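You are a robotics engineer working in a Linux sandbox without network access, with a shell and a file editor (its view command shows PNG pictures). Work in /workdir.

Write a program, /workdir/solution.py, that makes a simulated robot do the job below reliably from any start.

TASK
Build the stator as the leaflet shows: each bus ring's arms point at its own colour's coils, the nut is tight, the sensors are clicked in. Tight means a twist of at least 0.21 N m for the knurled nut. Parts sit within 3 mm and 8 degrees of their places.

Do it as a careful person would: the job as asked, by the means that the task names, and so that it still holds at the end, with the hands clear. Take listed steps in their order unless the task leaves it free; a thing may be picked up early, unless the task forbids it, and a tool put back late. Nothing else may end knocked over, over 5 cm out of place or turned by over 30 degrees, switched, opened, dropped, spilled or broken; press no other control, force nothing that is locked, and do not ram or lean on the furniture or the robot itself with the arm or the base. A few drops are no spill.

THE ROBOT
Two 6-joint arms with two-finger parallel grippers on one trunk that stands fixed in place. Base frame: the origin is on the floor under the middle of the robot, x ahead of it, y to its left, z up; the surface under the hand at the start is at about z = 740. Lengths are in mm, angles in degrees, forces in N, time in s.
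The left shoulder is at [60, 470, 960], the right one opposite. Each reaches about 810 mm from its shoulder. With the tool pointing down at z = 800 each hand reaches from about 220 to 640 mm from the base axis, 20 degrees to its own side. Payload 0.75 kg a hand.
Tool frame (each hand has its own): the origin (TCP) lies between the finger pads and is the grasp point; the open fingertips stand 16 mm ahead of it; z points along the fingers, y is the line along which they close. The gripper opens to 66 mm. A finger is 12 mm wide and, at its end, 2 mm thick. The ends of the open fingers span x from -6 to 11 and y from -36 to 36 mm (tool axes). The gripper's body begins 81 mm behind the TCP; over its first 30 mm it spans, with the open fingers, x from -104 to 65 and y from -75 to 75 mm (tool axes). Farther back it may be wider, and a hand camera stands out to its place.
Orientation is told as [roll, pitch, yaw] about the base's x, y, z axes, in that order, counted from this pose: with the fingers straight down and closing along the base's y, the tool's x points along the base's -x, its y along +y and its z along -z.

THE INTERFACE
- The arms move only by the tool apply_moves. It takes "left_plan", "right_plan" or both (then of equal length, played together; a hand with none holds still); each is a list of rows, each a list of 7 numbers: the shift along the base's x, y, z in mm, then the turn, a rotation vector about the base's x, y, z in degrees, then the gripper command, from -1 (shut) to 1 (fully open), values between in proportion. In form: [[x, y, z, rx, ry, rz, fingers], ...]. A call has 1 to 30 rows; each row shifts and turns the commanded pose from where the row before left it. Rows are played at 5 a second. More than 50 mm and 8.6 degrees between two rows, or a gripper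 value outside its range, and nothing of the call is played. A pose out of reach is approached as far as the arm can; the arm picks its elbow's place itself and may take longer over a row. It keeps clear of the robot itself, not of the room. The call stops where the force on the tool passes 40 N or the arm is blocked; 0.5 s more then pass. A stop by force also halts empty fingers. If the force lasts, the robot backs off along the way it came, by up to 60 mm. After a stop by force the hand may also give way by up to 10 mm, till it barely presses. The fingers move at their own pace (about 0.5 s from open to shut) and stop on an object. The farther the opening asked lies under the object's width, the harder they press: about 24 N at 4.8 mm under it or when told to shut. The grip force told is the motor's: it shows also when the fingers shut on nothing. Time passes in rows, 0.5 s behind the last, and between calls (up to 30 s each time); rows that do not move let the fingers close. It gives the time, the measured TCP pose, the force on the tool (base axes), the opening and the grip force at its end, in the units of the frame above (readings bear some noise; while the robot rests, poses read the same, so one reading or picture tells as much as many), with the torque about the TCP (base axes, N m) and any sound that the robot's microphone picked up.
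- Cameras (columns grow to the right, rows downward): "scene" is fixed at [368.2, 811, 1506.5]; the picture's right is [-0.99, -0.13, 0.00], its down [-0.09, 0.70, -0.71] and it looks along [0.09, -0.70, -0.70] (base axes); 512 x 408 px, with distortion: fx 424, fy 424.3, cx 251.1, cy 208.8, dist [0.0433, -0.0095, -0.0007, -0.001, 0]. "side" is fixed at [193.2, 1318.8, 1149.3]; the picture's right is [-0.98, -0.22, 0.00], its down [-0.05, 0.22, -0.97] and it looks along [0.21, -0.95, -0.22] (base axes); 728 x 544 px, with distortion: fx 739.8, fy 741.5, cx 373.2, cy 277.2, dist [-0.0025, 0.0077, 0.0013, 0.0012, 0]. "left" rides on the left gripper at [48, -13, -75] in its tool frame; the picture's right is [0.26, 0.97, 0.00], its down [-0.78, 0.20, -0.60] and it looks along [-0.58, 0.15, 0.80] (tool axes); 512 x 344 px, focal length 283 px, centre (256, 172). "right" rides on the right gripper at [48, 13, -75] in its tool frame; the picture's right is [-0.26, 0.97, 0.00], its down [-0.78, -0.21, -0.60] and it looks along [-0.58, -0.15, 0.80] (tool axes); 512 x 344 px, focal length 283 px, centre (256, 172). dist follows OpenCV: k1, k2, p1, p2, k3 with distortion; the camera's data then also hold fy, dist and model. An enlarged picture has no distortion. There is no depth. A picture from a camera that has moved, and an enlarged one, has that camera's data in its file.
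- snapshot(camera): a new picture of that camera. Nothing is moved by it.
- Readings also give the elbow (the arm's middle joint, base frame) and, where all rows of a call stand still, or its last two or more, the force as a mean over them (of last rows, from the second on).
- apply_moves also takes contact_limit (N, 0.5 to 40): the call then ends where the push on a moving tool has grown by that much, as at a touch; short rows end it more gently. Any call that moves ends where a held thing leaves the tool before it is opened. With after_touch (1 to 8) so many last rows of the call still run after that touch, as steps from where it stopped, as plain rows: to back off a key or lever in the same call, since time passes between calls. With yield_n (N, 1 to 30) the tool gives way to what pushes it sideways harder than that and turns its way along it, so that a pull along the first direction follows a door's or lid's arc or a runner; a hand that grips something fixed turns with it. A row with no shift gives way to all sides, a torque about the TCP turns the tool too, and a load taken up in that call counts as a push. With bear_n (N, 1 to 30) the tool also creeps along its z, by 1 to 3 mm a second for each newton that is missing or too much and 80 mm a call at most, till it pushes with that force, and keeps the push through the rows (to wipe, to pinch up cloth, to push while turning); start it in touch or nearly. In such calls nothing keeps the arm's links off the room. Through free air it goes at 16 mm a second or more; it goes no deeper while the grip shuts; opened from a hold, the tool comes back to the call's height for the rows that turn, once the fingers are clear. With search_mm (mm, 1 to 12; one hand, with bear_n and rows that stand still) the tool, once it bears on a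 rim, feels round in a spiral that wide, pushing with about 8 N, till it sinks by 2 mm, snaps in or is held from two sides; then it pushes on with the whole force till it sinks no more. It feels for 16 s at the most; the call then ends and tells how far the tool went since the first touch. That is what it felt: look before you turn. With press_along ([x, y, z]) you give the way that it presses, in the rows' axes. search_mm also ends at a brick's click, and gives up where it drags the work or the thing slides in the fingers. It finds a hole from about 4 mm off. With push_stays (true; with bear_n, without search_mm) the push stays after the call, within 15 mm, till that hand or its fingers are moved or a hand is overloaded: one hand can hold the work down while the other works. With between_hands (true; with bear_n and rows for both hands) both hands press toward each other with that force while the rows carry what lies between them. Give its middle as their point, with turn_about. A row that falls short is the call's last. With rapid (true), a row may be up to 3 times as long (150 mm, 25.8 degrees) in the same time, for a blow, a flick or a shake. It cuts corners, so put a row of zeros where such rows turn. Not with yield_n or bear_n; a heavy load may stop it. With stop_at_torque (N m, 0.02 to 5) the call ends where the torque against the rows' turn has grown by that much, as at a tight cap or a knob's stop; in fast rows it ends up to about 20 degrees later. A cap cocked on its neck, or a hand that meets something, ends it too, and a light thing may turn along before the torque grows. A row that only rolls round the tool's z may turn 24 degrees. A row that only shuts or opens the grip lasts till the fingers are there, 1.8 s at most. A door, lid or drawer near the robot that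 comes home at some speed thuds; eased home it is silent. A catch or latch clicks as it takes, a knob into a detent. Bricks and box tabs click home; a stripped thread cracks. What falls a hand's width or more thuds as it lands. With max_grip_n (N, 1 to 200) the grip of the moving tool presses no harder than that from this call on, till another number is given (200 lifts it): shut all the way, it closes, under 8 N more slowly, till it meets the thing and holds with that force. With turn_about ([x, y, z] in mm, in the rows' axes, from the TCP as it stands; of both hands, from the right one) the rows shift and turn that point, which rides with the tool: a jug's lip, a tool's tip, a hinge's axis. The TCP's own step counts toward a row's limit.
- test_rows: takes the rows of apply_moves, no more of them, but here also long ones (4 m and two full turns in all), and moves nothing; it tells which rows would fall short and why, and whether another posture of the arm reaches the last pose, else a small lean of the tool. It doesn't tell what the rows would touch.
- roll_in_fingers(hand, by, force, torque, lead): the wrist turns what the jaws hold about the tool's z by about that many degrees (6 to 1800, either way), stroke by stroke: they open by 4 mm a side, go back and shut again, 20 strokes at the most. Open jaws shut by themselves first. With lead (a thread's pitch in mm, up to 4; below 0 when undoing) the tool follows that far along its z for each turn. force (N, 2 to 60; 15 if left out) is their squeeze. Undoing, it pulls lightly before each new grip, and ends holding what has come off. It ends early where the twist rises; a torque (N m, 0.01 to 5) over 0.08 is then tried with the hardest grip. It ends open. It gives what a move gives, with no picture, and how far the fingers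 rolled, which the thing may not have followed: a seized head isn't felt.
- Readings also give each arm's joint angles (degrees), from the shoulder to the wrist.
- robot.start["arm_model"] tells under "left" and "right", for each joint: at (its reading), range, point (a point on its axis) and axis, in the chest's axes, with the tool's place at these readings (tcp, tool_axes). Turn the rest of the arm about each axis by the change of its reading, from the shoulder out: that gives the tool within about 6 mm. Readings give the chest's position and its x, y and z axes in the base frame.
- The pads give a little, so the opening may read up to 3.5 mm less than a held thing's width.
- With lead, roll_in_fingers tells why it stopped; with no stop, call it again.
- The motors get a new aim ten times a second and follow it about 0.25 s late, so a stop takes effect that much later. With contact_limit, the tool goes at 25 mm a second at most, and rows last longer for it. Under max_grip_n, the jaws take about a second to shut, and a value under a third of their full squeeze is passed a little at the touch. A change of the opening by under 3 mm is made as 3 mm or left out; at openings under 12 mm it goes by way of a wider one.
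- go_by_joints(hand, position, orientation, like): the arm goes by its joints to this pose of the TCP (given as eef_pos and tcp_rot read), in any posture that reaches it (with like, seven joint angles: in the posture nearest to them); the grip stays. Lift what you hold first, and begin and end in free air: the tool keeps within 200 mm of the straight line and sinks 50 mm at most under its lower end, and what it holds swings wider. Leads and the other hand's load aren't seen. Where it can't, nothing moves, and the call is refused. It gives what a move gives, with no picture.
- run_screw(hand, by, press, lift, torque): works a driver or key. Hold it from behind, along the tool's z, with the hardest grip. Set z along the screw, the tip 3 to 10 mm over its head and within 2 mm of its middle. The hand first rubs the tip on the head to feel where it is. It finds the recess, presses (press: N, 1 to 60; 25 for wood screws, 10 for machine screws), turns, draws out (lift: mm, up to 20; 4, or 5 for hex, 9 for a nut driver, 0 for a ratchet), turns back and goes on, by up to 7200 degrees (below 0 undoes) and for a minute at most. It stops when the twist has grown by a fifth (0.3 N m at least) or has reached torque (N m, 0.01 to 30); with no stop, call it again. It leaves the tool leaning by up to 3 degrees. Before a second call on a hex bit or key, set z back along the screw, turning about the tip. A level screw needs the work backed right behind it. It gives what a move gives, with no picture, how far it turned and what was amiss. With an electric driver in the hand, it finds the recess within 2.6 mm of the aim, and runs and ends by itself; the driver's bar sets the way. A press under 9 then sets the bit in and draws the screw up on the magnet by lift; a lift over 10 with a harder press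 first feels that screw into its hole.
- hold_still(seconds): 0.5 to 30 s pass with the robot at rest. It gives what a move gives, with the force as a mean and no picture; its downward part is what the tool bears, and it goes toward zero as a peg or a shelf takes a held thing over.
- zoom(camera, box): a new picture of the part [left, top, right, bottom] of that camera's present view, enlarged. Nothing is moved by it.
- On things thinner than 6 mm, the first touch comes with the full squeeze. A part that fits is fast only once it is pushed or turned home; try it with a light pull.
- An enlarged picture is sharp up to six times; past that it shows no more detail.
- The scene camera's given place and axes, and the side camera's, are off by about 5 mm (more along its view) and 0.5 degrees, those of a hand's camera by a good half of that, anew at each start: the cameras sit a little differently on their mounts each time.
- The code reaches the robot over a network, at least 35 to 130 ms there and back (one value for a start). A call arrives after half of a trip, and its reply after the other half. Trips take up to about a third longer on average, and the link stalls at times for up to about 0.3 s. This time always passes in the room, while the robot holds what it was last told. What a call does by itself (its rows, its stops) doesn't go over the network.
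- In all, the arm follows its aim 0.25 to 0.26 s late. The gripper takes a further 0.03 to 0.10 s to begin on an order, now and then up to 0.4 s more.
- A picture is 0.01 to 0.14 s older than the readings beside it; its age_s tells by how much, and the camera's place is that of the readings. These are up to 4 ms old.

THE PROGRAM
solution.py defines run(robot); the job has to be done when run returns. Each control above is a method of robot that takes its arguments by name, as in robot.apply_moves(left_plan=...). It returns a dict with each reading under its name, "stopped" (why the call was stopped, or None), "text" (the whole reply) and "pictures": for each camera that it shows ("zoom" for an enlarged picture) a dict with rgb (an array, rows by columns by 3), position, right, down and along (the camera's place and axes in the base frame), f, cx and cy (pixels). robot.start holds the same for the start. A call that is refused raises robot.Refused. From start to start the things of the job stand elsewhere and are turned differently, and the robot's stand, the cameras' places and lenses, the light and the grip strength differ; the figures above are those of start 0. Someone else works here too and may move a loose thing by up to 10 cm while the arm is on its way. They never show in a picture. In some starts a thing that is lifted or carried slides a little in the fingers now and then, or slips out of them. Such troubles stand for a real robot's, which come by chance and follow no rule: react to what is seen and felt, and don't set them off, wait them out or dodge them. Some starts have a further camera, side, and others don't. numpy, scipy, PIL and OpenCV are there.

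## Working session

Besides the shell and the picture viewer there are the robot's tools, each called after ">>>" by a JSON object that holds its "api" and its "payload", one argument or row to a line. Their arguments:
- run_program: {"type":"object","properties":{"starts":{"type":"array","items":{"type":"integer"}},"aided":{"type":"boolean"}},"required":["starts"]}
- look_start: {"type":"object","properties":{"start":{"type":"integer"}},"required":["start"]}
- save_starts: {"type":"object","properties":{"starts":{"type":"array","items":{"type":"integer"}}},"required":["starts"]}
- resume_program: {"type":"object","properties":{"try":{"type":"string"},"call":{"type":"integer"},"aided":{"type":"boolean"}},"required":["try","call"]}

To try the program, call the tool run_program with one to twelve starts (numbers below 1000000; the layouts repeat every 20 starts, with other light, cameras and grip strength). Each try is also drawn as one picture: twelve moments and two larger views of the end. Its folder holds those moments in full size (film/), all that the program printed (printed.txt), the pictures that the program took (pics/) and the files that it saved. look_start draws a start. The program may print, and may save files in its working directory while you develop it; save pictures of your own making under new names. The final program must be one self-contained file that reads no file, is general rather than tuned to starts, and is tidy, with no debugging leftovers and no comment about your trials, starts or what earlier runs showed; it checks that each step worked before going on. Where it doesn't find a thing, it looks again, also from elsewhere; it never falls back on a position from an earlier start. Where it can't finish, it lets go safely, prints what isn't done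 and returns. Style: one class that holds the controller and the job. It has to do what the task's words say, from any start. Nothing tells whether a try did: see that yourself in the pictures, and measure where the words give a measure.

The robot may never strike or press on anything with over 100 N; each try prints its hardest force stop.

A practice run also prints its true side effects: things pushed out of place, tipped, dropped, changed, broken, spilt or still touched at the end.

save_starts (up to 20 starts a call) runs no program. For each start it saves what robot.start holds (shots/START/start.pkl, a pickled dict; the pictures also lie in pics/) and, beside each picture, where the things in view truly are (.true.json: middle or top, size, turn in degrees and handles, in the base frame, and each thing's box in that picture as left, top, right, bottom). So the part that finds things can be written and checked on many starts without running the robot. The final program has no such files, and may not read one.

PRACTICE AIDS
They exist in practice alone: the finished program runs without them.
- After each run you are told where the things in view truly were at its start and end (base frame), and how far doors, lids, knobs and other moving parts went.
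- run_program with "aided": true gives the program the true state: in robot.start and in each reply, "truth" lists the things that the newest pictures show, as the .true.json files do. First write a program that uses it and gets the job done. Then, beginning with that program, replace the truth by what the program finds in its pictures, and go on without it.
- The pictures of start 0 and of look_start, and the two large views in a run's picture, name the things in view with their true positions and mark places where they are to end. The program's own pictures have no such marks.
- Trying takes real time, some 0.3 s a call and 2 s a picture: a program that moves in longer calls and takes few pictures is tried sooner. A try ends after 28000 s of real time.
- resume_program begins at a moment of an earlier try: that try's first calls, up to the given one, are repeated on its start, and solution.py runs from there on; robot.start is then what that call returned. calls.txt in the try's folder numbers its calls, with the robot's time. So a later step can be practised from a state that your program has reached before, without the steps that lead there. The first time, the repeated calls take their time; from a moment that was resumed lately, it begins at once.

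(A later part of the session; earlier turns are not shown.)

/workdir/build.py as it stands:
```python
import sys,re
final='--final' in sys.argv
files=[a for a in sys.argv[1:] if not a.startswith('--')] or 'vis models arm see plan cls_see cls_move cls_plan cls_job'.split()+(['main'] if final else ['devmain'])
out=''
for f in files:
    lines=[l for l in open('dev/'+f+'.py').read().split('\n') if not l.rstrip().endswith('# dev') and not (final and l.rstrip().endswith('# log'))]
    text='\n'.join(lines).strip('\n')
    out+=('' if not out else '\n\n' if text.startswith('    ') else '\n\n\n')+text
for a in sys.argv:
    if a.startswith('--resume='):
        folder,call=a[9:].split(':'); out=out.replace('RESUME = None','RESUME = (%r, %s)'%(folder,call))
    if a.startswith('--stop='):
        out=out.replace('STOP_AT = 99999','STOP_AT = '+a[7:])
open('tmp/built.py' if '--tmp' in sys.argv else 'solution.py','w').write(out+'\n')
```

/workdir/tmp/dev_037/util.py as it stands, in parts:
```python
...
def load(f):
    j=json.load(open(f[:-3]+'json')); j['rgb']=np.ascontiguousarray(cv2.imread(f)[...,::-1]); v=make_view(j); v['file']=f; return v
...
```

```bash
cd /workdir; cat dev/cls_job.py
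```

```text
    # ---- Handling parts

    def pick(self, hop):
        """Takes a part as planned. Tells whether it did; it doesn't where a close look changes the plan."""
        thing, hand, grasp = hop.thing, hop.hand, GRASPS[hop.thing.kind][hop.index]
        planned, thing.match = self.place_of(thing), 0.0
        self.opening[hand] = grasp.opening
        self.travel(hand, planned @ grasp.pose @ LOOK_BACK)
        view = self.look(hand)
        if thing in self.things and thing.match < SURE_MATCH:
            self.discover(view, [thing.kind], self.middle_of(thing), fallen=True)
        if thing not in self.things or not thing.match:
            self.refuted.append(planned[:2, 3])
            self.look_again(thing)
            return False
        change = offset(planned, self.place_of(thing))
        if np.linalg.norm(change[:3]) > 12 or np.linalg.norm(change[3:]) > 12:
            return False
        goal = self.place_of(thing) @ grasp.pose
        if np.linalg.norm(row_between(self.tip(hand), goal @ LOOK_BACK)[:3]) > 5:
            self.move(hand, goal @ pose((0, 0, -35)))
        thing.failures = thing.failures + 1.0 * (np.arange(len(GRASPS[thing.kind])) == hop.index)
        self.grip(hand, thing, hop.index)
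        self.lift(24)
        return True

    def lift(self, height):
        """Raises the held thing. One that doesn't come along is let go of, and no longer taken for a loose part."""
        thing, start = self.held, self.tip(self.held.hand)
        with suppress(Trouble):
            self.move(thing.hand, raised(start, height), step=20.0)
        if self.lost_hold():
            raise Trouble("the part has left the fingers")
        if self.tip(thing.hand)[2, 3] < start[2, 3] + 8:
            self.things.remove(thing)
            self.refuted.append(self.let_go(14)[:2, 3])
            raise Trouble(f"what seemed a {thing.kind} does not come up")

    def look_again(self, thing):
        """Forgets where a part was thought to lie, and seeks it."""
        if thing in self.things:
            self.forget(thing)
        if (thing.kind, thing.colour) in self.missing():
            self.search()

    def grip(self, hand, thing, index):
        """Brings the open fingers round a part, a little deeper after a miss, and shuts them."""
        grasp = GRASPS[thing.kind][index]
        goal = self.place_of(thing) @ grasp.pose
        if np.abs(self.settle(hand, raised(goal, -2 * min(self.misses, 2)), 1.5, 5)[:3]).max() > 4.5:
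            raise Trouble("the fingers did not get round the part")
        self.relax(hand)
        width = self.fingers(hand, 0)
        self.note("shut", hand, thing, grasp.width, width, offset(goal, self.tip(hand)))  # log
        if not NARROWEST[thing.kind] < width < grasp.width + 3:
            self.misses += 1
            raise Trouble("the grip missed")
        slide = offset(goal, self.tip(hand))[:3] * [1, 0, 1]
        thing.hand, thing.index, thing.grip, thing.failures = hand, index, inv(grasp.pose @ pose(slide)), 0.0
        self.held, self.misses = thing, 0

    def let_go(self, spare):
        """Opens the fingers by this much and gives the place of the part that they held."""
        thing, hand = self.held, self.held.hand
        self.relax(hand)
        place, self.held = self.place_of(thing), None
        self.fingers(hand, self.reply[hand + "_opening"] + spare)
        return place

    def setting_costs(self, places, drop):
        """How awkward it is to let go of the held part, as it really sits in the fingers, so far over these places."""
        hand = self.held.hand
        grasp = SimpleNamespace(pose=inv(self.held.grip), opening=self.reply[hand + "_opening"] + 14, cost=0, slant=0.4)
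        return self.grasp_costs([grasp], raised(places, drop), self.heights())[HANDS.index(hand), :, 0]

    def put_down(self, place, drop=5):
        """Lowers the held part, leaning a little if the hand needs that, until the bench takes it, and lets go."""
        thing, hand = self.held, self.held.hand
        self.travel(hand, raised(place, 25) @ inv(thing.grip))
        seen = thing in self.look(hand)["seen"]
        if clearance(grown(self.heights(), 3), place[None], CORNERS[thing.kind])[0] < -2:
            raise Trouble("the place is taken")
        hinge = place[:3, :3].T @ self.tip(hand)[:3, 1]
        leans = place @ np.array([pose(turn=angle * hinge) for angle in (0, -4, 4, -8, 8)])
        possible = np.isfinite(self.setting_costs(leans, drop))
        if not possible.any():
            raise Trouble("the part has shifted in the fingers")
        place = leans[np.argmax(possible)]
        self.settle(hand, raised(place, drop) @ inv(thing.grip), 3.0, 2)
        for depth in (1, 5):
            miss = self.move(hand, raised(place, -depth) @ inv(thing.grip), step=4.0, learn=0, force=(0, 0, -3))
            self.note("down", thing, depth, miss)  # log
            if miss[2] > -0.5:
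                break
        if miss[2] - depth > drop + 4:
            raise Trouble("the part does not get down to the bench")
        thing.goal, rest = None, max(RESTS[thing.kind], key=lambda rest: rest[2, :3] @ place[2, :3])
        self.set_place(thing, self.let_go(14), rest, 3.0)
        self.move(hand, self.tip(hand) @ LOOK_BACK, step=20.0)
        if not seen or miss[2] - depth > 5 or GRASPS[thing.kind][thing.index].rough:
            self.look_again(thing)

    def put_aside(self):
        """Puts the held part down on the nearest free place, upright if it can."""
        places, cramped = self.free_places(self.held, self.heights())
        for drop in (5, 12):
            costs = self.setting_costs(places, drop - 3) + cramped + 3 * (places[:, 2, 2] < 0.9)
            if np.isfinite(costs).any():
                return self.put_down(places[np.argmin(costs)], drop)
        raise Trouble("there is no room to put the part down")

    def over_seat(self, seat, height):
        """The fingertips' pose that holds the part over its seat, its foot at this height of the stator."""
        return self.place_of(self.stator) @ raised(seat, height - seat[2, 3]) @ inv(self.held.grip)

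    def foot_height(self):
        return (inv(self.place_of(self.stator)) @ self.place_of(self.held))[2, 3]

    def press(self, seat, height, push, radius=0.0):
        """Pushes the held part down to a height, circling its seat's axis to shake it in. Gives its foot's height."""
        ways = [flat(x, y, 0, 3 * x * y / radius ** 2) for x, y in ngon(radius, 8)] if radius else []
        goals = [self.over_seat(seat @ way, height) for way in ways + [UPRIGHT]]
        self.move(self.held.hand, *goals, step=6.0, learn=0, force=(0, 0, -push))
        self.note("press", height, push, radius, self.foot_height() - height, self.miss, self.reply["left_ft_force"])  # log
        return self.foot_height()

    def engage(self, seat):
        """Brings the held part onto the tooth or post, or into the socket, that leads to its seat."""
        thing, hand, entry = self.held, self.held.hand, ENTRIES[self.held.kind]
        self.travel(hand, self.over_seat(seat, (STUD_TOP if thing.kind == "ring" else entry) + 14), 10.0)
        if thing.kind == "ring":
            self.look(hand)
            self.settle(hand, self.over_seat(seat, STUD_TOP + 5), 2.5, 2)
            self.move(hand, self.over_seat(seat, entry + 10), step=10.0, learn=4.0)
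        for _ in range(4):
            seen = self.look(hand)["seen"]
            if thing not in seen or self.stator not in seen:
                raise Trouble("the part or the stator is not seen")
            self.settle(hand, self.over_seat(seat, entry + 3.5), 1.0, 4)
            self.note("aligned", thing, self.miss)  # log
            if any(self.press(seat, entry - 3, 5, radius) < entry - 4.2 for radius in (0, 1.5, 2.5, 3.5)):
                return
            self.move(hand, self.over_seat(seat, entry + 9), step=8.0, learn=0)
        raise Trouble(f"the {thing.kind} does not go on")

    def rise_over(self, view, thing, seat):
        """How far over its seat a view shows a part; None where it isn't there."""
        stator = inv(self.camera(view)) @ self.place_of(self.stator)
        blockers = moved(stator, self.shape_of(self.stator))[1][12:] if thing.kind in ("coil", "sensor") else ()
        spread = [0.5, 0.5, 3, 0.7, 0.7, 2]
        fits = [fit_edges(view, SHAPES[thing.kind], stator @ raised(seat, rise), spread, SHARP, blockers)
                for rise in np.arange(0, ENTRIES[thing.kind] - seat[2, 3] + 4, 3)]
        fit = marked(view, thing.kind, max(fits, key=lambda one: one["match"] + 0.05 * (one is fits[0])))
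        change, (_, inside, _, _) = offset(stator @ seat, fit["pose"]), appearance(view, thing.kind, fit["pose"])
        filled = sum(inside[colour] for colour in ([thing.colour] if thing.colour else LOOKS[thing.kind][0]))
        self.note("seated", view, thing, fit, change, filled)  # log
        if (fit["match"] > GOOD_MATCH[thing.kind] and filled > 0.35 * FILL[thing.kind]
                and np.hypot(*change[:2]) < 3 and np.abs(change[3:]).max() < 8):
            return change[2]

    def twist(self, hand):
        return -float(self.read[hand][:3, 2] @ self.reply[hand + "_torque"])

    def turn_nut(self, hand, near_home):
        """Makes one stroke with the wrist, feeling for the twist near the end of the thread. Tells if it is tight."""
        if not near_home:
            self.roll(hand, STROKE, 8.5, stop_at_torque=0.25)
            return False
        twists, width = [0.0] * 3, self.reply[hand + "_opening"]
        for angle in np.arange(self.aim[hand][5] + 10, STROKE, 10):
            self.roll(hand, angle, 5.0)
            self.note("twist", self.joints[hand][5], round(self.twist(hand) * 100), self.reply[hand + "_opening"], self.foot_height())  # log
            if self.reply[hand + "_opening"] < width - 0.6:
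                self.held.drives += 1
                return np.mean(twists[-3:]) > TIGHT - min(0.02 + 0.01 * self.held.drives, 0.06)
            twists.append(self.twist(hand))
            if np.mean(twists[-3:]) > TIGHT:
                return True
        return False

    def holds_fast(self, seat):
        """Tries the held part with a light pull."""
        low = self.press(seat, seat[2, 3], 0)
        return self.press(seat, low, -3) < low + 1.5

    def drive_home(self, seat):
        """Takes the held part as far toward its seat as one grip does. Tells whether it is fast there."""
        kind, hand, floor = self.held.kind, self.held.hand, seat[2, 3]
        if kind == "nut":
            rise = self.foot_height() - floor
            for push, radius in ((4, 0), (5, 1.5), (7, 2.5)) if rise > THREAD - 0.7 else ():
                if self.press(seat, floor + THREAD, push, radius) < floor + THREAD + 2:
                    break
            return self.turn_nut(hand, rise < 2.8 or self.held.drives > 0)
        if kind == "sensor":
            self.sounds = ""
            for push in (3, 8, 13, 18, 22):
                self.press(seat, floor - 2, push)
                if "snap" in self.sounds:
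                    return True
            self.held.drives += 1
            return self.held.drives > 1 and self.holds_fast(seat)
        for push, radius in ((4, 0), (5, 0), (7, 0), (8, 1.5), (12, 2)):
            if self.press(seat, max(floor, self.foot_height() - 11), push, radius) < floor + 1.5:
                break
        return True

    def push_home(self):
        """Drives the held part on, lets go of it and looks how far it has got."""
        thing, hand, (_, option) = self.held, self.held.hand, self.held.goal
        try:
            thing.fast = self.drive_home(option)
        except Trouble:
            self.note("stopped", sys.exc_info()[1])  # log
            thing.fast, thing.drives = False, thing.drives + 1
        rise = self.foot_height() - option[2, 3]
        self.let_go(12 if thing.kind == "nut" else 7)
        thing.seat = raised(option, rise)
        self.move(hand, raised(self.tip(hand), 35), step=20.0)
        if thing.kind == "nut" and not thing.fast:
            self.roll(hand, -STROKE, 23.0)
        self.review(thing)

    def review(self, thing):
        """Looks how far a part has got on its way to its seat."""
        seat, option = thing.goal
        self.things = [other for other in self.things if other is not thing]
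        view = self.look("left")
        rise = self.rise_over(view, thing, option) if self.stator in view["seen"] else None
        if rise is None:
            middle = carry(self.place_of(self.stator) @ option, MIDDLES[thing.kind])
            self.discover(view, [thing.kind], middle, fallen=True)
            raise Trouble(f"the {thing.kind} is not seen on its seat")
        self.things.append(thing)
        thing.seat = raised(option, rise)
        if thing.fast and rise < (3.2 if thing.kind == "nut" else 2.4):
            thing.seat, thing.goal = seat, None

    def insert(self, seat, option):
        self.held.goal, self.held.drives = (seat, option), 0
        self.engage(option)
        self.push_home()

    def retake(self, thing):
        """Grips a part anew that is on its way to its seat, and drives it on."""
        hand, grasp = "left", GRASPS[thing.kind][thing.index]
        if thing.kind == "nut":
            turn = yaw_of(inv(self.place_of(thing)) @ self.tip(hand) @ inv(grasp.pose))
            thing.seat = thing.seat @ flat(0, 0, 0, turn)
        self.opening[hand] = grasp.width + (11 if thing.kind == "nut" else 7)
        above = raised(self.place_of(thing) @ grasp.pose, 18)
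        if np.linalg.norm(row_between(self.tip(hand), above)[:3]) > 30:
            self.travel(hand, raised(above, 20))
            self.look(hand)
        self.move(hand, above, step=20.0)
        self.grip(hand, thing, thing.index)
        thing.seat = None
        self.push_home()

    def slide_stator(self, angle, distance):
        """Draws the stator over the mat by a tooth, as far as swinging the hand upright takes it."""
        hand, tooth, tilts = "left", flat(0, 0, 0, angle) @ pose((67, 0, 38)), np.arange(-4, 46, 0.25)
        grasps = np.array([[tooth @ pose(turn=(0, tilt, 0)) @ tool_pose((0, 0, -9), yaw) for tilt in tilts]
                           for yaw in (0, 180)])
        tips = self.place_of(self.stator) @ grasps
        costs = self.strain(hand, tips) + self.strain(hand, tips @ LOOK_BACK) - self.joints_for(hand, tips)[..., 2] / 15
        costs[clearance(grown(self.heights(), 14), tips.reshape(-1, 4, 4), BODY).reshape(2, -1) < 8] = np.inf
        if not np.isfinite(costs.min()):
            raise Trouble("the stator is out of reach")
        side, first = np.unravel_index(np.argmin(costs), costs.shape)
        self.opening[hand] = 33.5
        self.travel(hand, tips[side, first] @ LOOK_BACK)
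        self.see_stator()
        start = self.place_of(self.stator)
        tips, way = start @ grasps[side, :first + 1], (start @ tooth)[:3, 0]
        self.settle(hand, tips[-1] @ pose((0, 0, -23)), 1.5, 3)
        for back in (15, 8, 0):
            if np.linalg.norm(self.settle(hand, tips[-1] @ pose((0, 0, -back)), 2.0, 2)[:3]) > 5:
                raise Trouble("the fingers did not get round the tooth")
        self.note("tooth", tilts[first], side, self.miss, self.joints[hand])  # log
        if not 20 < self.fingers(hand, 0) < 29:
            raise Trouble("the grip on the stator missed")
        goals = []
        for drawn in np.arange(15, distance + 22, 15):
            options = pose(drawn * way) @ tips
            elbows = np.abs(self.joints_for(hand, options)[:, 2] - self.joints[hand][2] + drawn / 20)
            best = np.argmin(np.where(np.isfinite(self.strain(hand, options)), elbows, np.inf))
            if elbows[best] > 2 and goals:
                break
            goals.append(options[best])
        try:
            self.move(hand, *goals, step=6.0, learn=0, force=15 * way + [0, 0, 3])
            self.note("drag", len(goals), self.miss, self.reply["left_ft_force"], self.reply["left_opening"], self.joints[hand])  # log
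        finally:
            self.pulls += 1
            self.relax(hand)
            shift = (self.tip(hand) @ pose((0, 0, -9)) - start @ tooth)[:3, 3]
            self.set_place(self.stator, pose(shift) @ start, UPRIGHT, 5.0)
            self.fingers(hand, 32)
            self.move(hand, self.tip(hand) @ LOOK_BACK, step=20.0)
        self.see_stator()

    def see_stator(self):
        if self.stator not in self.look("left")["seen"]:
            raise Trouble("the stator is not seen")

    # ---- The job

    def next_hop(self, kind, colour, seats):
        """The next hop of a part toward one of these seats, or else of another that is in its way."""
        parts = self.loose(kind, colour)
        parts.sort(key=lambda part: np.linalg.norm((self.place_of(part) - self.place_of(self.stator))[:2, 3]))
        hop = cheapest(self.route(part, seats, direct=True) for part in parts)
        for part in parts:
            if hop.cost > (DETOUR if hop.seat else 3 * DETOUR):
                hop = cheapest([hop, self.route(part, seats)])
        if np.isfinite(hop.cost):
            return hop
        near = np.linalg.norm(MAP_POINTS - self.place_of(hop.thing)[:2, 3], axis=2) < 120
        needed = near | self.shared_ground(MAP_POINTS, 35)
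        others = [thing for thing in self.loose() if thing not in parts and needed[cells(self.place_of(thing)[:2, 3])]]
        return cheapest([hop] + [self.route(thing, keep_out=needed) for thing in others])

    def clearing_hop(self, in_the_way, swept):
        """The next hop that clears the stator's way, if possible not onto the ground between the arms."""
        hop = cheapest(self.route(thing, keep_out=swept | self.shared_ground(MAP_POINTS, 35)) for thing in in_the_way)
        return hop if np.isfinite(hop.cost) else cheapest(self.route(thing, keep_out=swept) for thing in in_the_way)

    def advance(self, kind, colour, seats):
        """Does the next thing that it takes to fill one of these seats."""
        if self.held:
            return self.put_aside()
        for thing in self.things:
            if thing.goal:
                return self.retake(thing)
        if not self.stator or not self.loose(kind, colour):
            self.search()
            if not self.stator or not self.loose(kind, colour):
                raise Trouble(f"no {kind if self.stator else 'stator'} is found")
        for thing in sorted(self.loose(kind, colour), key=lambda part: part.match):
            if thing.match < WEAK_MATCH and self.surplus(kind, colour) > 0:
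                self.things.remove(thing)
            elif thing.doubtful:
                return self.inspect(thing)
        begun = any(thing.seat is not None for thing in self.things)
        if self.overreach(np.zeros((1, 2)))[0] > (12 if begun else min(4 * self.pulls, 8)):
            pull, in_the_way, swept = self.stator_way()
            self.note("way", pull, in_the_way)  # log
            if not in_the_way:
                return self.slide_stator(*pull)
            hop = self.clearing_hop(in_the_way, swept)
        else:
            hop = self.next_hop(kind, colour, seats)
        self.note("hop", hop)  # log
        if not np.isfinite(hop.cost):
            self.inspect(hop.thing)
            raise Trouble(f"there is no way to take the {hop.thing.kind}")
        if self.pick(hop):
            self.insert(*hop.seat) if hop.seat else self.put_down(hop.place)

    def working_hand(self):
        return HANDS[self.parked["left"]]

    def recover(self):
        """Backs the working hand off, and looks round it. A part lost right over its seat may have landed on it."""
        if self.held and not self.lost_hold():
            with suppress(Trouble):
                return self.lift(45)
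        hand, lost, self.held = self.working_hand(), self.held, None
        self.things = [thing for thing in self.things if thing is not lost]
        self.fingers(hand, max(self.opening[hand], self.reply[hand + "_opening"] + 8))
        self.move(hand, raised(self.tip(hand), 45), step=20.0)
        seat = self.place_of(self.stator) @ lost.goal[0] if lost and lost.goal else None
        if seat is not None and np.linalg.norm((self.tip(hand) - seat)[:2, 3]) < 20:
            with suppress(Trouble):
                lost.fast = False
                return self.review(lost)
        self.suspect(self.tip(hand)[:3, 3])
        self.search()

    def open_seats(self, seats):
        return [seat for seat in seats if not any(thing.seat is seat for thing in self.things)]

    def fill_one(self, kind, colour, seats):
        """Works until one of these seats is filled, getting over the troubles on the way."""
        troubles = []
        for _ in range(30):
            try:
                self.advance(kind, colour, seats)
            except Trouble as trouble:
                self.note("trouble", trouble)  # log
                troubles.append(trouble)
                with suppress(Trouble):
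                    self.recover()
            if len(self.open_seats(seats)) < len(seats):
                return
            if len(troubles) > 8:
                raise troubles[-1]
        raise Trouble(f"the {kind} does not get to its seat")

    def assemble(self):
        """Goes through the leaflet's steps in their order."""
        self.survey()
        for kind, colour, seats in STEPS:
            while self.open_seats(seats):
                self.fill_one(kind, colour, self.open_seats(seats))

    def withdraw(self):
        """Sets down whatever is still held, and takes both hands clear."""
        hand = self.working_hand()
        with suppress(Trouble):
            if self.held:
                self.put_aside()
        with suppress(Trouble):
            if self.held:
                below = clearance(self.heights(), self.place_of(self.held)[None], CORNERS[self.held.kind])[0]
                self.move(hand, raised(self.tip(hand), 2 - below), step=8.0, learn=0)
        self.held = None
        for hand in (hand, HANDS[hand == "left"]):
            with suppress(Trouble):
                self.fingers(hand, self.reply[hand + "_opening"] + 8)
                self.park(hand)

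    def build(self):
        """Does the job as far as it can be done, and tells what is left."""
        try:
            self.assemble()
        except Trouble as trouble:
            print(f"Stopped: {trouble}.")
        self.withdraw()
        undone = [f"{len(self.open_seats(seats))} x {colour + ' ' if colour else ''}{kind}"
                  for kind, colour, seats in STEPS if self.open_seats(seats)]
        print("Not fitted: " + ", ".join(undone) if undone else "The stator is built.")
```

```bash
cd /workdir; cat dev/cls_plan.py; cat tmp/pv.py; cat tmp/ed.py
```

```text
    # ---- Planning

    def loose(self, kind=None, colour=None):
        return [thing for thing in self.things if thing.seat is None and thing.kind in ENTRIES
                and (kind is None or (thing.kind, thing.colour) == (kind, colour))]

    def heights(self, *without):
        """A map of how high everything stands over the bench."""
        heights = np.maximum(self.backdrop, PLATFORM)
        for thing in self.things:
            if thing is not self.held and thing not in without:
                raise_heights(heights, thing.kind, self.place_of(thing))
        return heights

    def strain(self, hand, tips):
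        """How near to its limits an arm comes for these poses; infinite beyond them."""
        margins = limit_margins(self.joints_for(hand, tips))
        cost = (np.maximum(1 - margins / SOFT_MARGIN, 0) ** 2).sum(-1)
        return np.where((margins < HARD_MARGIN).any(-1), np.inf, cost)

    def grasp_costs(self, grasps, places, heights):
        """How awkward each grasp is for each hand at each place, as [hand, place, grasp]."""
        fine, coarse = grown(heights, 4), grown(heights, 14)
        costs = np.full((2, len(places), len(grasps)), np.inf, np.float32)
        for index, grasp in enumerate(grasps):
            ups = places[:, 2, :3] @ grasp.pose[:3, :3]
            at = np.flatnonzero((ups[:, 2] < -0.45) & (np.abs(ups[:, 1]) < grasp.slant))
            if len(at):
                tips = places[at] @ grasp.pose
                strains = np.array([self.strain(hand, np.array([tips, tips @ LOOK_BACK])).max(0) for hand in HANDS])
                reached = np.isfinite(strains).any(0)
                at, strains, tips = at[reached], strains[:, reached], tips[reached]
                fingers = finger_points(grasp.opening)
                body = np.minimum(clearance(coarse, tips, BODY), clearance(coarse, tips @ LOOK_BACK, BODY))
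                cost = grasp.cost + 1.5 * (1 + tips[:, 2, 2]) + 0.5 * (clearance(coarse, tips, fingers) < 0)
                brush = np.maximum(0.3 - clearance(fine, tips, fingers), 0)
                cost += np.maximum(20 - body, 0) / 40 + np.minimum(4 * brush, 2) + brush / 2
                costs[:, at, index] = np.where((body > 4) & (brush < 3.5), cost + strains, np.inf)
        return costs

    def seat_options(self, thing, seat):
        period = max(PERIODS[thing.kind], 30)
        return [seat @ flat(0, 0, 0, yaw) for yaw in range(0, 360, period)]

    def seat_costs(self, thing, seats):
        """How awkward it is for the left hand to bring a part to each seat with each grasp, as [seat, grasp]."""
        grasps, places = GRASPS[thing.kind], self.place_of(self.stator) @ np.array(seats)
        costs, coarse = np.full((len(seats), len(grasps)), np.inf), grown(np.maximum(self.backdrop, PLATFORM), 14)
        for index, grasp in enumerate(grasps):
            if grasp.final:
                tips = places @ grasp.pose
                costs[:, index] = np.maximum(self.strain("left", tips), self.strain("left", raised(tips, 60)))
                costs[clearance(coarse, tips, BODY) < 4, index] = np.inf
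                if thing.kind == "nut":
                    costs[:, index] += np.abs(self.joints_for("left", tips)[:, 5]) / 200
        return costs

    def free_places(self, thing, heights):
        """Poses in which a part may be put down near its place or between the arms, and how cramped they are."""
        free = self.bench & (heights < 1)
        room = CELL * cv2.distanceTransform(free.astype(np.uint8), cv2.DIST_L2, 5)[::10, ::10] - RADII[thing.kind]
        away = np.linalg.norm(SPOTS - self.place_of(thing)[:2, 3], axis=2)
        sparse = np.indices(away.shape).sum(0) % 2 == 0
        usable = (room > 10) & ((self.ranges(SPOTS).max(0) < 690) | (sparse & (away < 260))) & (away > 15)
        rests = RESTS[thing.kind][:1 if self.place_of(thing)[2, 2] > 0.9 and thing is not self.held else 3]
        turned = [flat(0, 0, 0, yaw) @ rest for rest in rests
                  for yaw in range(0, max(PERIODS[thing.kind], 30) if rest[2, 2] > 0.9 else 360, 30)]
        places = np.array([pose((x, y, TABLE)) for x, y in SPOTS[usable]]).reshape(-1, 1, 4, 4) @ np.array(turned)
        cramped = (35 - room).clip(0) / 40 + away / 1500 + (np.abs(SPOTS[..., 0] - 460) - 150).clip(0) / 100
        return places.reshape(-1, 4, 4), np.repeat(cramped[usable], len(turned))

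    def route(self, thing, seats=None, keep_out=None, direct=False):
        """The first hop on the cheapest way of a part to one of these seats, or else to a handier place.

        A part that the left hand can't take upright as it lies gets there by way of places on the bench."""
        grasps, heights = GRASPS[thing.kind], self.heights(thing)
        now = self.grasp_costs(grasps, self.place_of(thing)[None], heights)[:, 0] + thing.failures
        finish = np.full(now.shape, np.inf)
        hop = SimpleNamespace(cost=np.inf, thing=thing, hand="left", index=0, place=None, seat=None)
        if seats:
            options = [(seat, option) for seat in seats for option in self.seat_options(thing, seat)]
            at_seats = self.seat_costs(thing, [option for _, option in options])
            finish[0], hop.index = at_seats.min(0), np.argmin(now[0] + at_seats.min(0))
            hop.cost, hop.seat = now[0, hop.index] + finish[0, hop.index], options[np.argmin(at_seats[:, hop.index])]
        else:
            finish[0] = [0 if grasp.final else np.inf for grasp in grasps]
        places, cramped = self.free_places(thing, heights)
        if direct or hop.cost < DETOUR or not len(places) or not np.isfinite(now).any():
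            return hop
        plain = np.array([grasp.plain for grasp in grasps])
        useful = np.union1d(np.flatnonzero(plain), np.argsort(np.where(plain, np.inf, now.min(0)))[:16])
        costs, onward = self.grasp_costs([grasps[index] for index in useful], places, heights), finish[:, useful]
        for _ in range(4):
            ready = 1 + cramped + np.minimum((costs + onward[:, None]).min((0, 2)), np.inf if seats else 9)
            via = costs + ready[:, None]
            onward = np.minimum(onward, via.min(1))
        if keep_out is not None:
            via[:, grown(keep_out, RADII[thing.kind] + 10)[cells(places[:, :3, 3])] > 0] = np.inf
        totals = now[:, useful] + via.min(1)
        if totals.min() < hop.cost:
            side, best = np.unravel_index(np.argmin(totals), totals.shape)
            hop.cost, hop.hand, hop.index = totals.min(), HANDS[side], useful[best]
            hop.seat, hop.place = None, places[np.argmin(via[side, :, best])]
        return hop

    def shared_ground(self, spots, spare=0.0):
        """Which of these spots both hands can work on."""
        left, right = self.ranges(spots) - spare
        return (left < 580) & (right < 650) & (spots[..., 0] > BENCH_EDGE + 60 - spare)

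    def stator_circles(self):
        return [(carry(self.place_of(self.stator), (x, y, 0))[:2], radius) for x, y, radius in STATOR_CIRCLES]

    def overreach(self, shifts):
        """For each shift of the stator: how far a seat lies out of easy reach, or the hands lack room to share."""
        shoulder, (_, upper, fore, *_) = self.arms["left"]
        seats = carry(self.place_of(self.stator), [seat[:3, 3] for *_, seats in STEPS for seat in seats])
        beyond = np.linalg.norm(seats[:, None, :2] + shifts - shoulder[:2], axis=2).max(0) - 0.965 * (upper + fore)
        shared = SPOTS[self.shared_ground(SPOTS)][:, None]
        room = np.min([np.linalg.norm(shared - middle - shifts, axis=2) - radius
                       for middle, radius in self.stator_circles()], 0)
        return np.maximum(beyond, 48 - room.max(0))

    def stator_way(self):
        """The handiest pull that brings the stator into reach, the parts in its way, and the ground it sweeps."""
        taken = [yaw_of(thing.seat) for thing in self.things if thing.kind == "coil" and thing.seat is not None]
        teeth = [angle for angle in range(15, 360, 30) if all(abs(wrap(angle - other)) > 40 for other in taken)]
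        if not teeth:
            raise Trouble("the stator stands out of reach")
        pulls = np.array([*product(teeth, range(20, 400, 10))])
        shifts = pulls[:, 1:] * np.array(headings(*pulls[:, 0] + yaw_of(self.place_of(self.stator))))[:, :2]
        beyond = self.overreach(shifts)
        pulls, shifts = (one[beyond <= max(-12, beyond.min())] for one in (pulls, shifts))
        circles = self.stator_circles()
        things = [thing for thing in self.things if thing.seat is None and thing is not self.stator]
        middles = np.array([self.place_of(thing)[:2, 3] for thing in things]).reshape(-1, 2)
        gaps = np.min([to_segments(middles, middle, shifts) - radius for middle, radius in circles], 0)
        hits = gaps - np.array([RADII[thing.kind] for thing in things]).reshape(-1, 1) < 8
        room = CELL * cv2.distanceTransform(self.bench.astype(np.uint8), cv2.DIST_L2, 5)
        overhang = np.max([radius - room[cells(middle + shifts)] for middle, radius in circles], 0).clip(0)
        weights = np.array([100 if thing.kind in ENTRIES else 5000 for thing in things])
        best = np.argmin(np.linalg.norm(shifts, axis=1) + weights @ hits + 20 * overhang - 0.3 * shifts[:, 1])
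        swept = np.any([to_segments(MAP_POINTS.reshape(-1, 2), middle, shifts[[best]]) < radius + 5
                        for middle, radius in circles], 0)
        return pulls[best], [thing for thing, hit in zip(things, hits[:, best]) if hit], swept.reshape(MAP_SIZE)
import sys
from tum import *
# pv.py cols run:n run:n ...
mont([picfile(a.split(':')[0],int(a.split(':')[1])) for a in sys.argv[2:]],int(sys.argv[1]),'tmp/v.png')
def sub(f,old,new,count=1):
    p='/workdir/dev/'+f+'.py'; s=open(p).read()
    assert s.count(old)>=1,(f,old)
    assert count!=1 or s.count(old)==1,(f,old,s.count(old))
    open(p,'w').write(s.replace(old,new))
def between(f,start,end,new):
    p='/workdir/dev/'+f+'.py'; s=open(p).read()
    assert s.count(start)==1,(f,start,s.count(start))
    i=s.index(start); j=s.index(end,i) if end else len(s)
    open(p,'w').write(s[:i]+new+s[j:])
```

```bash
cd /workdir; ls -d runs/037*; cat dev/devmain.py | head -150; grep -n "HOP\|trouble\|TROUBLE" runs/037_start113/out.txt | tail -60 | cut -c1-200
```

```text
runs/037_start110
runs/037_start112
runs/037_start113
runs/037_start115
runs/037_start116
runs/037_start117
runs/037_start118
runs/037_start119
runs/037_start123
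runs/037_start126
runs/037_start127
runs/037_start128
import pickle, sys, time, traceback
np.set_printoptions(precision=1, suppress=True, linewidth=200)


def name(t):
    return f"{t.colour or ''} {t.kind}#{(t.number - 48) // 3}".strip()


class Dev(StatorBuilder):
    pics = 0
    calls = 2
    def picture(self, hand):
        view = super().picture(hand)
        self.pics += 1
        view["n"] = self.pics
        return view

    def note(self, what, *a):
        L = self.__dict__.setdefault("log", [])
        t = "%6.1f" % self.reply["clock"]
        if what == "view":
            v = a[0]
            L.append(dict(what=what, n=v["n"], hand=v["hand"], camera=self.camera(v), opening=v["opening"], mount=self.mounts[v["hand"]], mat=self.mats[v["hand"]],
                          things=[(x.kind, x.colour, self.place_of(x), x in v["seen"], x.seat is not None, x is self.held) for x in self.things]))
            print(t, "  view", v["n"], v["hand"], "tip", self.tip(v["hand"], v["joints"])[:3, 3], "seen", len(v["seen"]), "missing", self.missing())
        elif what == "move":
            self.miss = a[1]
            L.append(dict(what=what, t=self.reply["clock"], hand=a[0], miss=a[1], seen=a[2], run=a[3], lead=a[4], learn=a[5], rows=a[6], q=self.joints[a[0]], force=self.reply[a[0] + "_ft_force"], torque=self.reply[a[0] + "_torque"], command=inverse(self.arms[a[0]], self.command[a[0]])))
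        elif what == "sight":
            v, x, fit, change, chi = a
            L.append(dict(what=what, n=v["n"], kind=x.kind, number=x.number, match=fit["match"], count=fit["count"], change=change, chi=chi, range=np.linalg.norm(fit["pose"][:3, 3])))
            if np.linalg.norm(fit["pose"][:3, 3]) < (230 if x.kind == "stator" else 165):
                print(t, "    sight", v["n"], name(x), "%.2f" % fit["match"], fit["count"], change, "%.0f" % chi)
        elif what == "discover":
            v, spot, found = a
            if max(f[1] for f in found) > 0.3 or found[-1][4] is None:
                print(t, "    discover", v["n"], spot[:2].round(), *["%s %s %.2f%s" % (f[0], f[2], f[1], "" if f[4] is not None else " tumbled %s up %s" % (f[3][:3, 3].round(), f[3][2, :3])) for f in found])
        elif what in ("grip", "seated"):
            print(t, "   ", what, a[0]["n"], name(a[1]), "%.2f" % a[2]["match"], a[2]["count"], a[3], *["%.2f" % x for x in a[4:]])
        elif what == "stator":
            print(t, "    stator", a[0]["n"], "%.2f" % a[1]["match"], a[2])
        elif what == "pocket":
            print(t, "    pocket", a[0]["n"], a[1], "%.2f" % a[2], {k: round(float(x), 2) for k, x in a[3].items() if x > 0.05})
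        elif what == "mount":
            print(t, "    mount", a[0], [(round(m, 2), s.round(1).tolist()) for m, s in a[1]])
        elif what == "hop":
            h = a[0]; tip = self.place_of(h.thing) @ GRASPS[h.thing.kind][h.index].pose
            print(t, "HOP", name(h.thing), self.place_of(h.thing)[:3, 3].round(), h.hand, "cost %.2f" % h.cost, "grasp", h.index, GRASPS[h.thing.kind][h.index].width, GRASPS[h.thing.kind][h.index].opening, "tilt %.0f" % np.degrees(np.arccos(-tip[2, 2].clip(-1, 1))),
                  "->", ("seat", h.seat[0][:3, 3].round()) if h.seat else None if h.place is None else (h.place[:3, 3].round(), "up %.1f" % h.place[2, 2]))
        else:
            print(t, "  " + what.upper() if what == "trouble" else "    " + what, *[name(x) if isinstance(x, SimpleNamespace) else [name(y) for y in x] if what == "way" and isinstance(x, list) else round(x, 1) if isinstance(x, float) else x for x in a])

    def take(self, reply):
        super().take(reply)
        extra = {k: v for k, v in reply.items() if v and not k.startswith(("left", "right", "chest", "text", "pictures", "clock", "stopped", "stops so", "arm_model", "truth"))}
        if reply.get("stopped") and hasattr(self, "things"):
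            hand = self.working_hand()
            print("%6.1f" % reply["clock"], "  STOP", hand, "tip", self.tip(hand)[:3, 3], "F", reply[hand + "_ft_force"], "T", reply[hand + "_torque"], "q", self.joints[hand], "open", reply[hand + "_opening"],
                  "in stator", self.stator and (inv(self.place_of(self.stator)) @ self.tip(hand))[:3, 3])
        if extra:
            print("%6.1f" % reply["clock"], "  EXTRA", str(extra)[:200])

    def advance(self, *a):
        keep = {k: v for k, v in self.__dict__.items() if k not in ("robot", "reply", "log", "moments") + MAPS}
        self.moments[self.robot.calls] = pickle.dumps(keep)
        print("%6.1f" % self.reply["clock"], "call", self.robot.calls)
        if self.robot.calls > STOP_AT:
            raise SystemExit
        return super().advance(*a)

    def survey(self):
        if not RESUME:
            return super().survey()

    def dump(self):
        steps = [seat for *_, seats in STEPS for seat in seats]
        pickle.dump(dict(log=self.log, moments=self.moments, maps={k: getattr(self, k).astype(np.float16 if "votes" in k else getattr(self, k).dtype) for k in MAPS}), open("log.pkl", "wb"))


MAPS = ("mat_votes", "pale_votes", "bench", "backdrop")
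RESUME = None
STOP_AT = 99999


class Counting:
    def __init__(self, robot):
        self.inner, self.calls = robot, 0

    def __getattr__(self, name):
        thing = getattr(self.inner, name)
        if name in ("start", "Refused"):
            return thing
        def call(**options):
            self.calls += 1
            return thing(**options)
        return call


def revive(folder, call):
    D = pickle.load(open("/workdir/runs/" + folder + "/log.pkl", "rb"))
    B = Dev.__new__(Dev)
    B.sounds, B.refuted, B.chance, B.misses, B.pulls = "", [], np.random.default_rng(0), 0, 0
    B.unsearched = np.ones(SPOTS.shape[:2])
    B.__dict__.update(pickle.loads(D["moments"][call]))
    B.__dict__.update({k: v.astype(float) if "votes" in k else v for k, v in D["maps"].items()})
    seats = [seat for *_, seats in STEPS for seat in seats]
    for thing in B.things:
        for k, v in dict(tumbled=False, match=0.7, drives=0, doubtful=False).items():
            thing.__dict__.setdefault(k, v)
        if np.ndim(thing.failures) and len(thing.failures) != len(GRASPS[thing.kind]):
            thing.failures = 0.0
        if thing.seat is not None:
            thing.seat = next((seat for seat in seats if np.allclose(seat, thing.seat)), thing.seat)
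        if np.allclose(thing.rest, POCKET):
            thing.rest = POCKET
    return B


def run(robot):
    import sys, io
    real, sys.stdout = sys.stdout, io.StringIO()
    try:
        go(robot)
    finally:
        text, sys.stdout = sys.stdout.getvalue(), real
        open("out.txt", "w").write(text)
        lines = text.split("\n")
        print("\n".join([l[:110] for l in lines if "TROUBLE" in l][:4] + [l[:200] for l in lines[-6:] if not l[:6].strip()[:1].isdigit()]))


def go(robot):
    if RESUME:
        B = revive(*RESUME)
        B.robot = Counting(robot)
        B.robot.calls = RESUME[1]
        B.take(robot.start)
    else:
        B = Dev(Counting(robot))
    B.log, B.moments = [], {}
    try:
        B.build()
    except SystemExit:
        pass
    except BaseException:
        print(traceback.format_exc())
    finally:
        B.dump()
    print("END seated", sum(t.seat is not None for t in B.things), "pics", B.pics, "cpu %.0f" % time.process_time())
63:  90.0 HOP red coil#11 [465. 379. 740.] left cost 0.00 grasp 5 42 56 tilt 0 -> ('seat', array([ 61., -16.,  14.]))
82: 128.2 HOP red coil#15 [373. 462. 740.] left cost 0.00 grasp 5 42 56 tilt 0 -> ('seat', array([61., 16., 14.]))
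97: 148.3 HOP red coil#1 [498.   6. 740.] left cost 1.64 grasp 3 42 56 tilt 20 -> (array([300., 160., 740.]), 'up 1.0')
105: 171.6   TROUBLE stopped in row 7 (left hand): the force on the tool passed its limit at 40 N (the readings are from after the stop); the commanded pose is now the measured one
111: 181.5 HOP red coil#0 [482. -65. 740.] right cost 1.89 grasp 13 42 56 tilt 30 -> (array([300., 160., 740.]), 'up 1.0')
120: 206.0   TROUBLE the part does not get down to the bench
127: 216.8 HOP red coil#0 [479.  61. 740.] left cost 0.05 grasp 5 42 56 tilt 0 -> ('seat', array([-61.,  16.,  14.]))
144: 242.2 HOP red coil#1 [341. -79. 740.] left cost 1.24 grasp 17 42 56 tilt 10 -> (array([480.,  60., 740.]), 'up 1.0')
155: 271.8 HOP red coil#1 [481.  60. 740.] left cost 0.10 grasp 16 42 56 tilt 0 -> ('seat', array([-61., -16.,  14.]))
173: 296.2 HOP yellow coil#12 [393. 387. 740.] left cost 0.00 grasp 5 42 56 tilt 0 -> ('seat', array([-45., -45.,  14.]))
189: 322.0 HOP yellow coil#2 [335.  78. 740.] left cost 0.00 grasp 5 42 56 tilt 0 -> ('seat', array([-16., -61.,  14.]))
205: 347.0 HOP yellow coil#3 [414.   2. 740.] left cost 0.35 grasp 5 42 56 tilt 0 -> ('seat', array([16., 61., 14.]))
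224: 370.1 HOP yellow coil#13 [480. 474. 740.] left cost 2.25 grasp 27 44 58 tilt 0 -> (array([400., 460., 740.]), 'up 1.0')
233: 392.7 HOP yellow coil#13 [400. 460. 740.] left cost 0.00 grasp 16 42 56 tilt 0 -> ('seat', array([45., 45., 14.]))
249: 414.3 HOP blue coil#23 [307. 159. 740.] left cost 0.00 grasp 16 42 56 tilt 0 -> ('seat', array([-16.,  61.,  14.]))
264: 434.2 HOP blue coil#17 [447. 595. 740.] left cost 0.00 grasp 5 42 56 tilt 0 -> ('seat', array([-45.,  45.,  14.]))
280: 457.6 HOP blue coil#5 [308.   2. 740.] left cost 0.00 grasp 16 42 56 tilt 0 -> ('seat', array([ 16., -61.,  14.]))
296: 482.1 HOP blue coil#18 [322. 573. 740.] left cost 0.00 grasp 5 42 56 tilt 0 -> ('seat', array([ 45., -45.,  14.]))
311: 507.9 HOP red ring#10 [575. 509. 740.] left cost 0.00 grasp 5 52 66 tilt 0 -> ('seat', array([ 0.,  0., 43.]))
329: 534.1 HOP yellow ring#19 [586. 688. 740.] left cost 0.00 grasp 5 52 66 tilt 0 -> ('seat', array([ 0.,  0., 52.]))
346: 564.9 HOP blue ring#16 [583. 384. 740.] left cost 0.20 grasp 38 52 66 tilt 0 -> ('seat', array([ 0.,  0., 61.]))
363: 592.0 HOP washer#14 [ 475. -206.  740.] right cost 1.14 grasp 5 48 62 tilt 0 -> (array([340., -40., 740.]), 'up 1.0')
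371: 614.9 HOP washer#14 [339. -41. 740.] left cost 0.00 grasp 16 48 62 tilt 0 -> ('seat', array([ 0.,  0., 70.]))
391: 643.8   TROUBLE the washer is not seen on its seat
444: 770.1 HOP washer#29 [478. 241. 812.] left cost 0.00 grasp 5 48 62 tilt 1 -> ('seat', array([ 0.,  0., 70.]))
460: 798.9 HOP nut#4 [610. 128. 740.] left cost 1.31 grasp 47 32 46 tilt 20 -> (array([460.,  80., 740.]), 'up 1.0')
465: 814.4   TROUBLE stopped in row 7 (left hand): the held thing left the tool; the commanded pose is now the measured one
470: 819.2 HOP nut#31 [543. 117. 740.] left cost 1.09 grasp 83 32 46 tilt 10 -> (array([480., 100., 740.]), 'up 1.0')
480: 838.5 HOP nut#31 [478. 101. 740.] left cost 0.00 grasp 82 32 46 tilt 0 -> ('seat', array([ 0.,  0., 78.]))
593:1060.3 HOP sensor#8 [ 639. -111.  745.] right cost 2.19 grasp 55 15.8 29.8 tilt 50 -> (array([460.,  60., 740.]), 'up 1.0')
600:1096.1 HOP sensor#8 [459.  61. 740.] left cost 0.00 grasp 5 15.8 29.8 tilt 0 -> ('seat', array([112., -40.,  13.]))
616:1128.1 HOP sensor#32 [ 533. -177.  745.] right cost 4.45 grasp 71 33.9 47.9 tilt 2 -> (array([ 488., -195.,  745.]), 'up 0.0')
627:1172.6 HOP sensor#32 [ 488. -195.  745.] right cost 2.10 grasp 52 15.8 29.8 tilt 30 -> (array([360., -20., 740.]), 'up 1.0')
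638:1202.3 HOP sensor#32 [360. -21. 740.] left cost 0.00 grasp 16 15.8 29.8 tilt 0 -> ('seat', array([112.,   0.,  13.]))
668:1251.0 HOP sensor#35 [590. -48. 745.] right cost 8.04 grasp 167 37 51 tilt 30 -> (array([537.,  20., 745.]), 'up 0.0')
728:1411.3   TROUBLE no sensor is found
787:1543.0   TROUBLE no sensor is found
851:1683.2   TROUBLE no sensor is found
906:1794.8 HOP sensor#56 [581. -53. 745.] right cost 9.84 grasp 580 37 45 tilt 30 -> (array([537.,  20., 745.]), 'up 0.0')
966:1964.9   TROUBLE no sensor is found
1011:2060.1   TROUBLE no sensor is found
1068:2197.8   TROUBLE no sensor is found
1115:2307.8   TROUBLE no sensor is found
1158:2422.7   TROUBLE no sensor is found
1202:2528.0   TROUBLE no sensor is found
```

```bash
cd /workdir; sed -n 655,700p runs/037_start113/out.txt | cut -c1-190; ls runs/037_start113 runs/037_start113/film; python3 - <<'E'
import json,glob
for s in (13,17):
    for f in glob.glob(f'shots/{s}/pics/*scene.true.json'):
        d=json.load(open(f))
        for t in (d if isinstance(d,list) else d.get('things',d)):
            if 'sensor' in t['name'] or 'holder' in t['name']: print(s,{k:v for k,v in t.items() if k!='box'})
E
```

```text
1234.9   view 129 left tip [355.8 173.  940.2] seen 2 missing [('sensor', None)]
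1238.0     discover 130 [578. -50.] sensor dark 0.67
1238.0     pocket 130 -36 0.62 {'mat': 1.0}
1238.0     pocket 130 0 0.87 {'mat': 0.28, 'dark': 0.72}
1238.0     pocket 130 36 0.86 {'mat': 0.32, 'dark': 0.68}
1238.0   view 130 left tip [407.6 124.6 940.8] seen 4 missing [('sensor', None)]
1241.0   view 131 left tip [407.4 124.  940.2] seen 1 missing [('sensor', None)]
1247.9     pocket 132 -36 0.77 {'mat': 0.72, 'dark': 0.28}
1247.9     pocket 132 0 0.78 {'mat': 0.74, 'dark': 0.26}
1247.9     pocket 132 36 0.81 {'mat': 0.75, 'dark': 0.25}
1247.9   view 132 right tip [ 355.4 -173.2  938.9] seen 1 missing [('sensor', None)]
1251.0     discover 133 [569. -45.] sensor dark 0.71
1251.0   view 133 right tip [ 229.2 -174.8  941.1] seen 2 missing []
1251.0 HOP sensor#35 [590. -48. 745.] right cost 8.04 grasp 167 37 51 tilt 30 -> (array([537.,  20., 745.]), 'up 0.0')
1262.6     sight 134 sensor#35 0.82 111 [ 0.7  2.6  9.9  1.2 -1.3 -1. ] 21
1262.6   view 134 right tip [554.9 -61.7 781.7] seen 1 missing [('sensor', None)]
1269.7   view 135 left tip [551.1 471.4 940.5] seen 1 missing [('sensor', None)]
1273.8   view 136 left tip [312.1 405.8 941.3] seen 1 missing [('sensor', None)]
1278.4   view 137 right tip [ 464.1 -360.2  939.1] seen 0 missing [('sensor', None)]
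1283.2   view 138 left tip [387.2 558.8 939.2] seen 0 missing [('sensor', None)]
1287.3     discover 139 [579. -50.] sensor dark 0.65
1287.3     pocket 139 0 0.69 {'mat': 1.0}
1287.3     pocket 139 36 0.68 {'mat': 1.0}
1287.3   view 139 left tip [302.9  44.8 939.8] seen 4 missing [('sensor', None)]
1294.4   view 140 right tip [ 549.7 -469.5  941.2] seen 0 missing [('sensor', None)]
1297.8     discover 141 [578. -50.] sensor dark 0.81
1297.8     pocket 141 -36 0.88 {'mat': 0.12, 'dark': 0.88}
1297.8     pocket 141 0 0.88 {'mat': 0.15, 'dark': 0.85}
1297.8     pocket 141 36 0.88 {'mat': 0.16, 'dark': 0.84}
1297.8   view 141 right tip [ 405.6 -123.   939.2] seen 3 missing [('sensor', None)]
1304.8     discover 142 [545. 310.] sensor dark 0.21 sensor dark 0.22 tumbled [533. 312. 766.] up [ 0.1 -1.   0. ]
1304.8     discover 142 [504. 334.] sensor dark 0.09 sensor dark 0.15 tumbled [504. 327. 781.] up [ 0.1 -0.3 -0.9]
1304.8   view 142 left tip [532.1 342.2 941.4] seen 1 missing [('sensor', None)]
1312.0   view 143 left tip [464.  579.  940.7] seen 0 missing [('sensor', None)]
1316.7     discover 144 [ 547. -390.] sensor dark 0.04 sensor dark 0.44 tumbled [ 552. -392.  765.] up [ 0.8  0.2 -0.6]
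1316.7   view 144 right tip [ 320.2 -471.4  941.2] seen 2 missing []
1316.7 call 803
1323.0   view 145 right tip [ 529.9 -375.6  808. ] seen 0 missing [('sensor', None)]
1323.0     discover 145 [ 530. -390.] sensor dark -0.22 sensor dark -0.13 tumbled [ 543. -383.  775.] up [-0.1 -0.2 -1. ]
1323.0 call 805
1328.9     discover 146 [ 638. -389.] sensor dark 0.04 sensor dark 0.31 tumbled [ 619. -395.  773.] up [ 0.5 -0.2 -0.8]
1328.9   view 146 right tip [ 480.  -470.   940.9] seen 2 missing []
1333.4   view 147 right tip [ 611.7 -401.8  816.7] seen 0 missing [('sensor', None)]
1333.4     discover 147 [ 626. -393.] sensor dark -0.16 sensor dark -0.05 tumbled [ 619. -395.  775.] up [ 0.   0.2 -1. ]
1333.4 call 809
1342.0   view 148 left tip [302.2 227.8 939.5] seen 1 missing [('sensor', None)]
runs/037_start113:
calls.txt
film
film.png
log.pkl
out.txt
pics
printed.txt
solution.py

runs/037_start113/film:
00_0s.png
01_76s.png
02_141s.png
03_226s.png
04_357s.png
05_556s.png
06_910s.png
07_1145s.png
08_1413s.png
09_1749s.png
10_2160s.png
11_2584s.png
```

```bash
cd /workdir; python3 build.py --tmp; python3 tmp/pv.py 2 037_start113:134 037_start113:141 037_start113:130 037_start113:133; ls shots | tr '\n' ' '; ls shots/13/pics
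```

```text
0 1 10 11 12 13 14 15 16 17 18 19 2 3 4 5 6 7 8 9 000_left.json
000_left.png
000_left.true.json
000_right.json
000_right.png
000_right.true.json
000_scene.json
000_scene.png
000_scene.true.json
000_side.json
000_side.png
000_side.true.json
```

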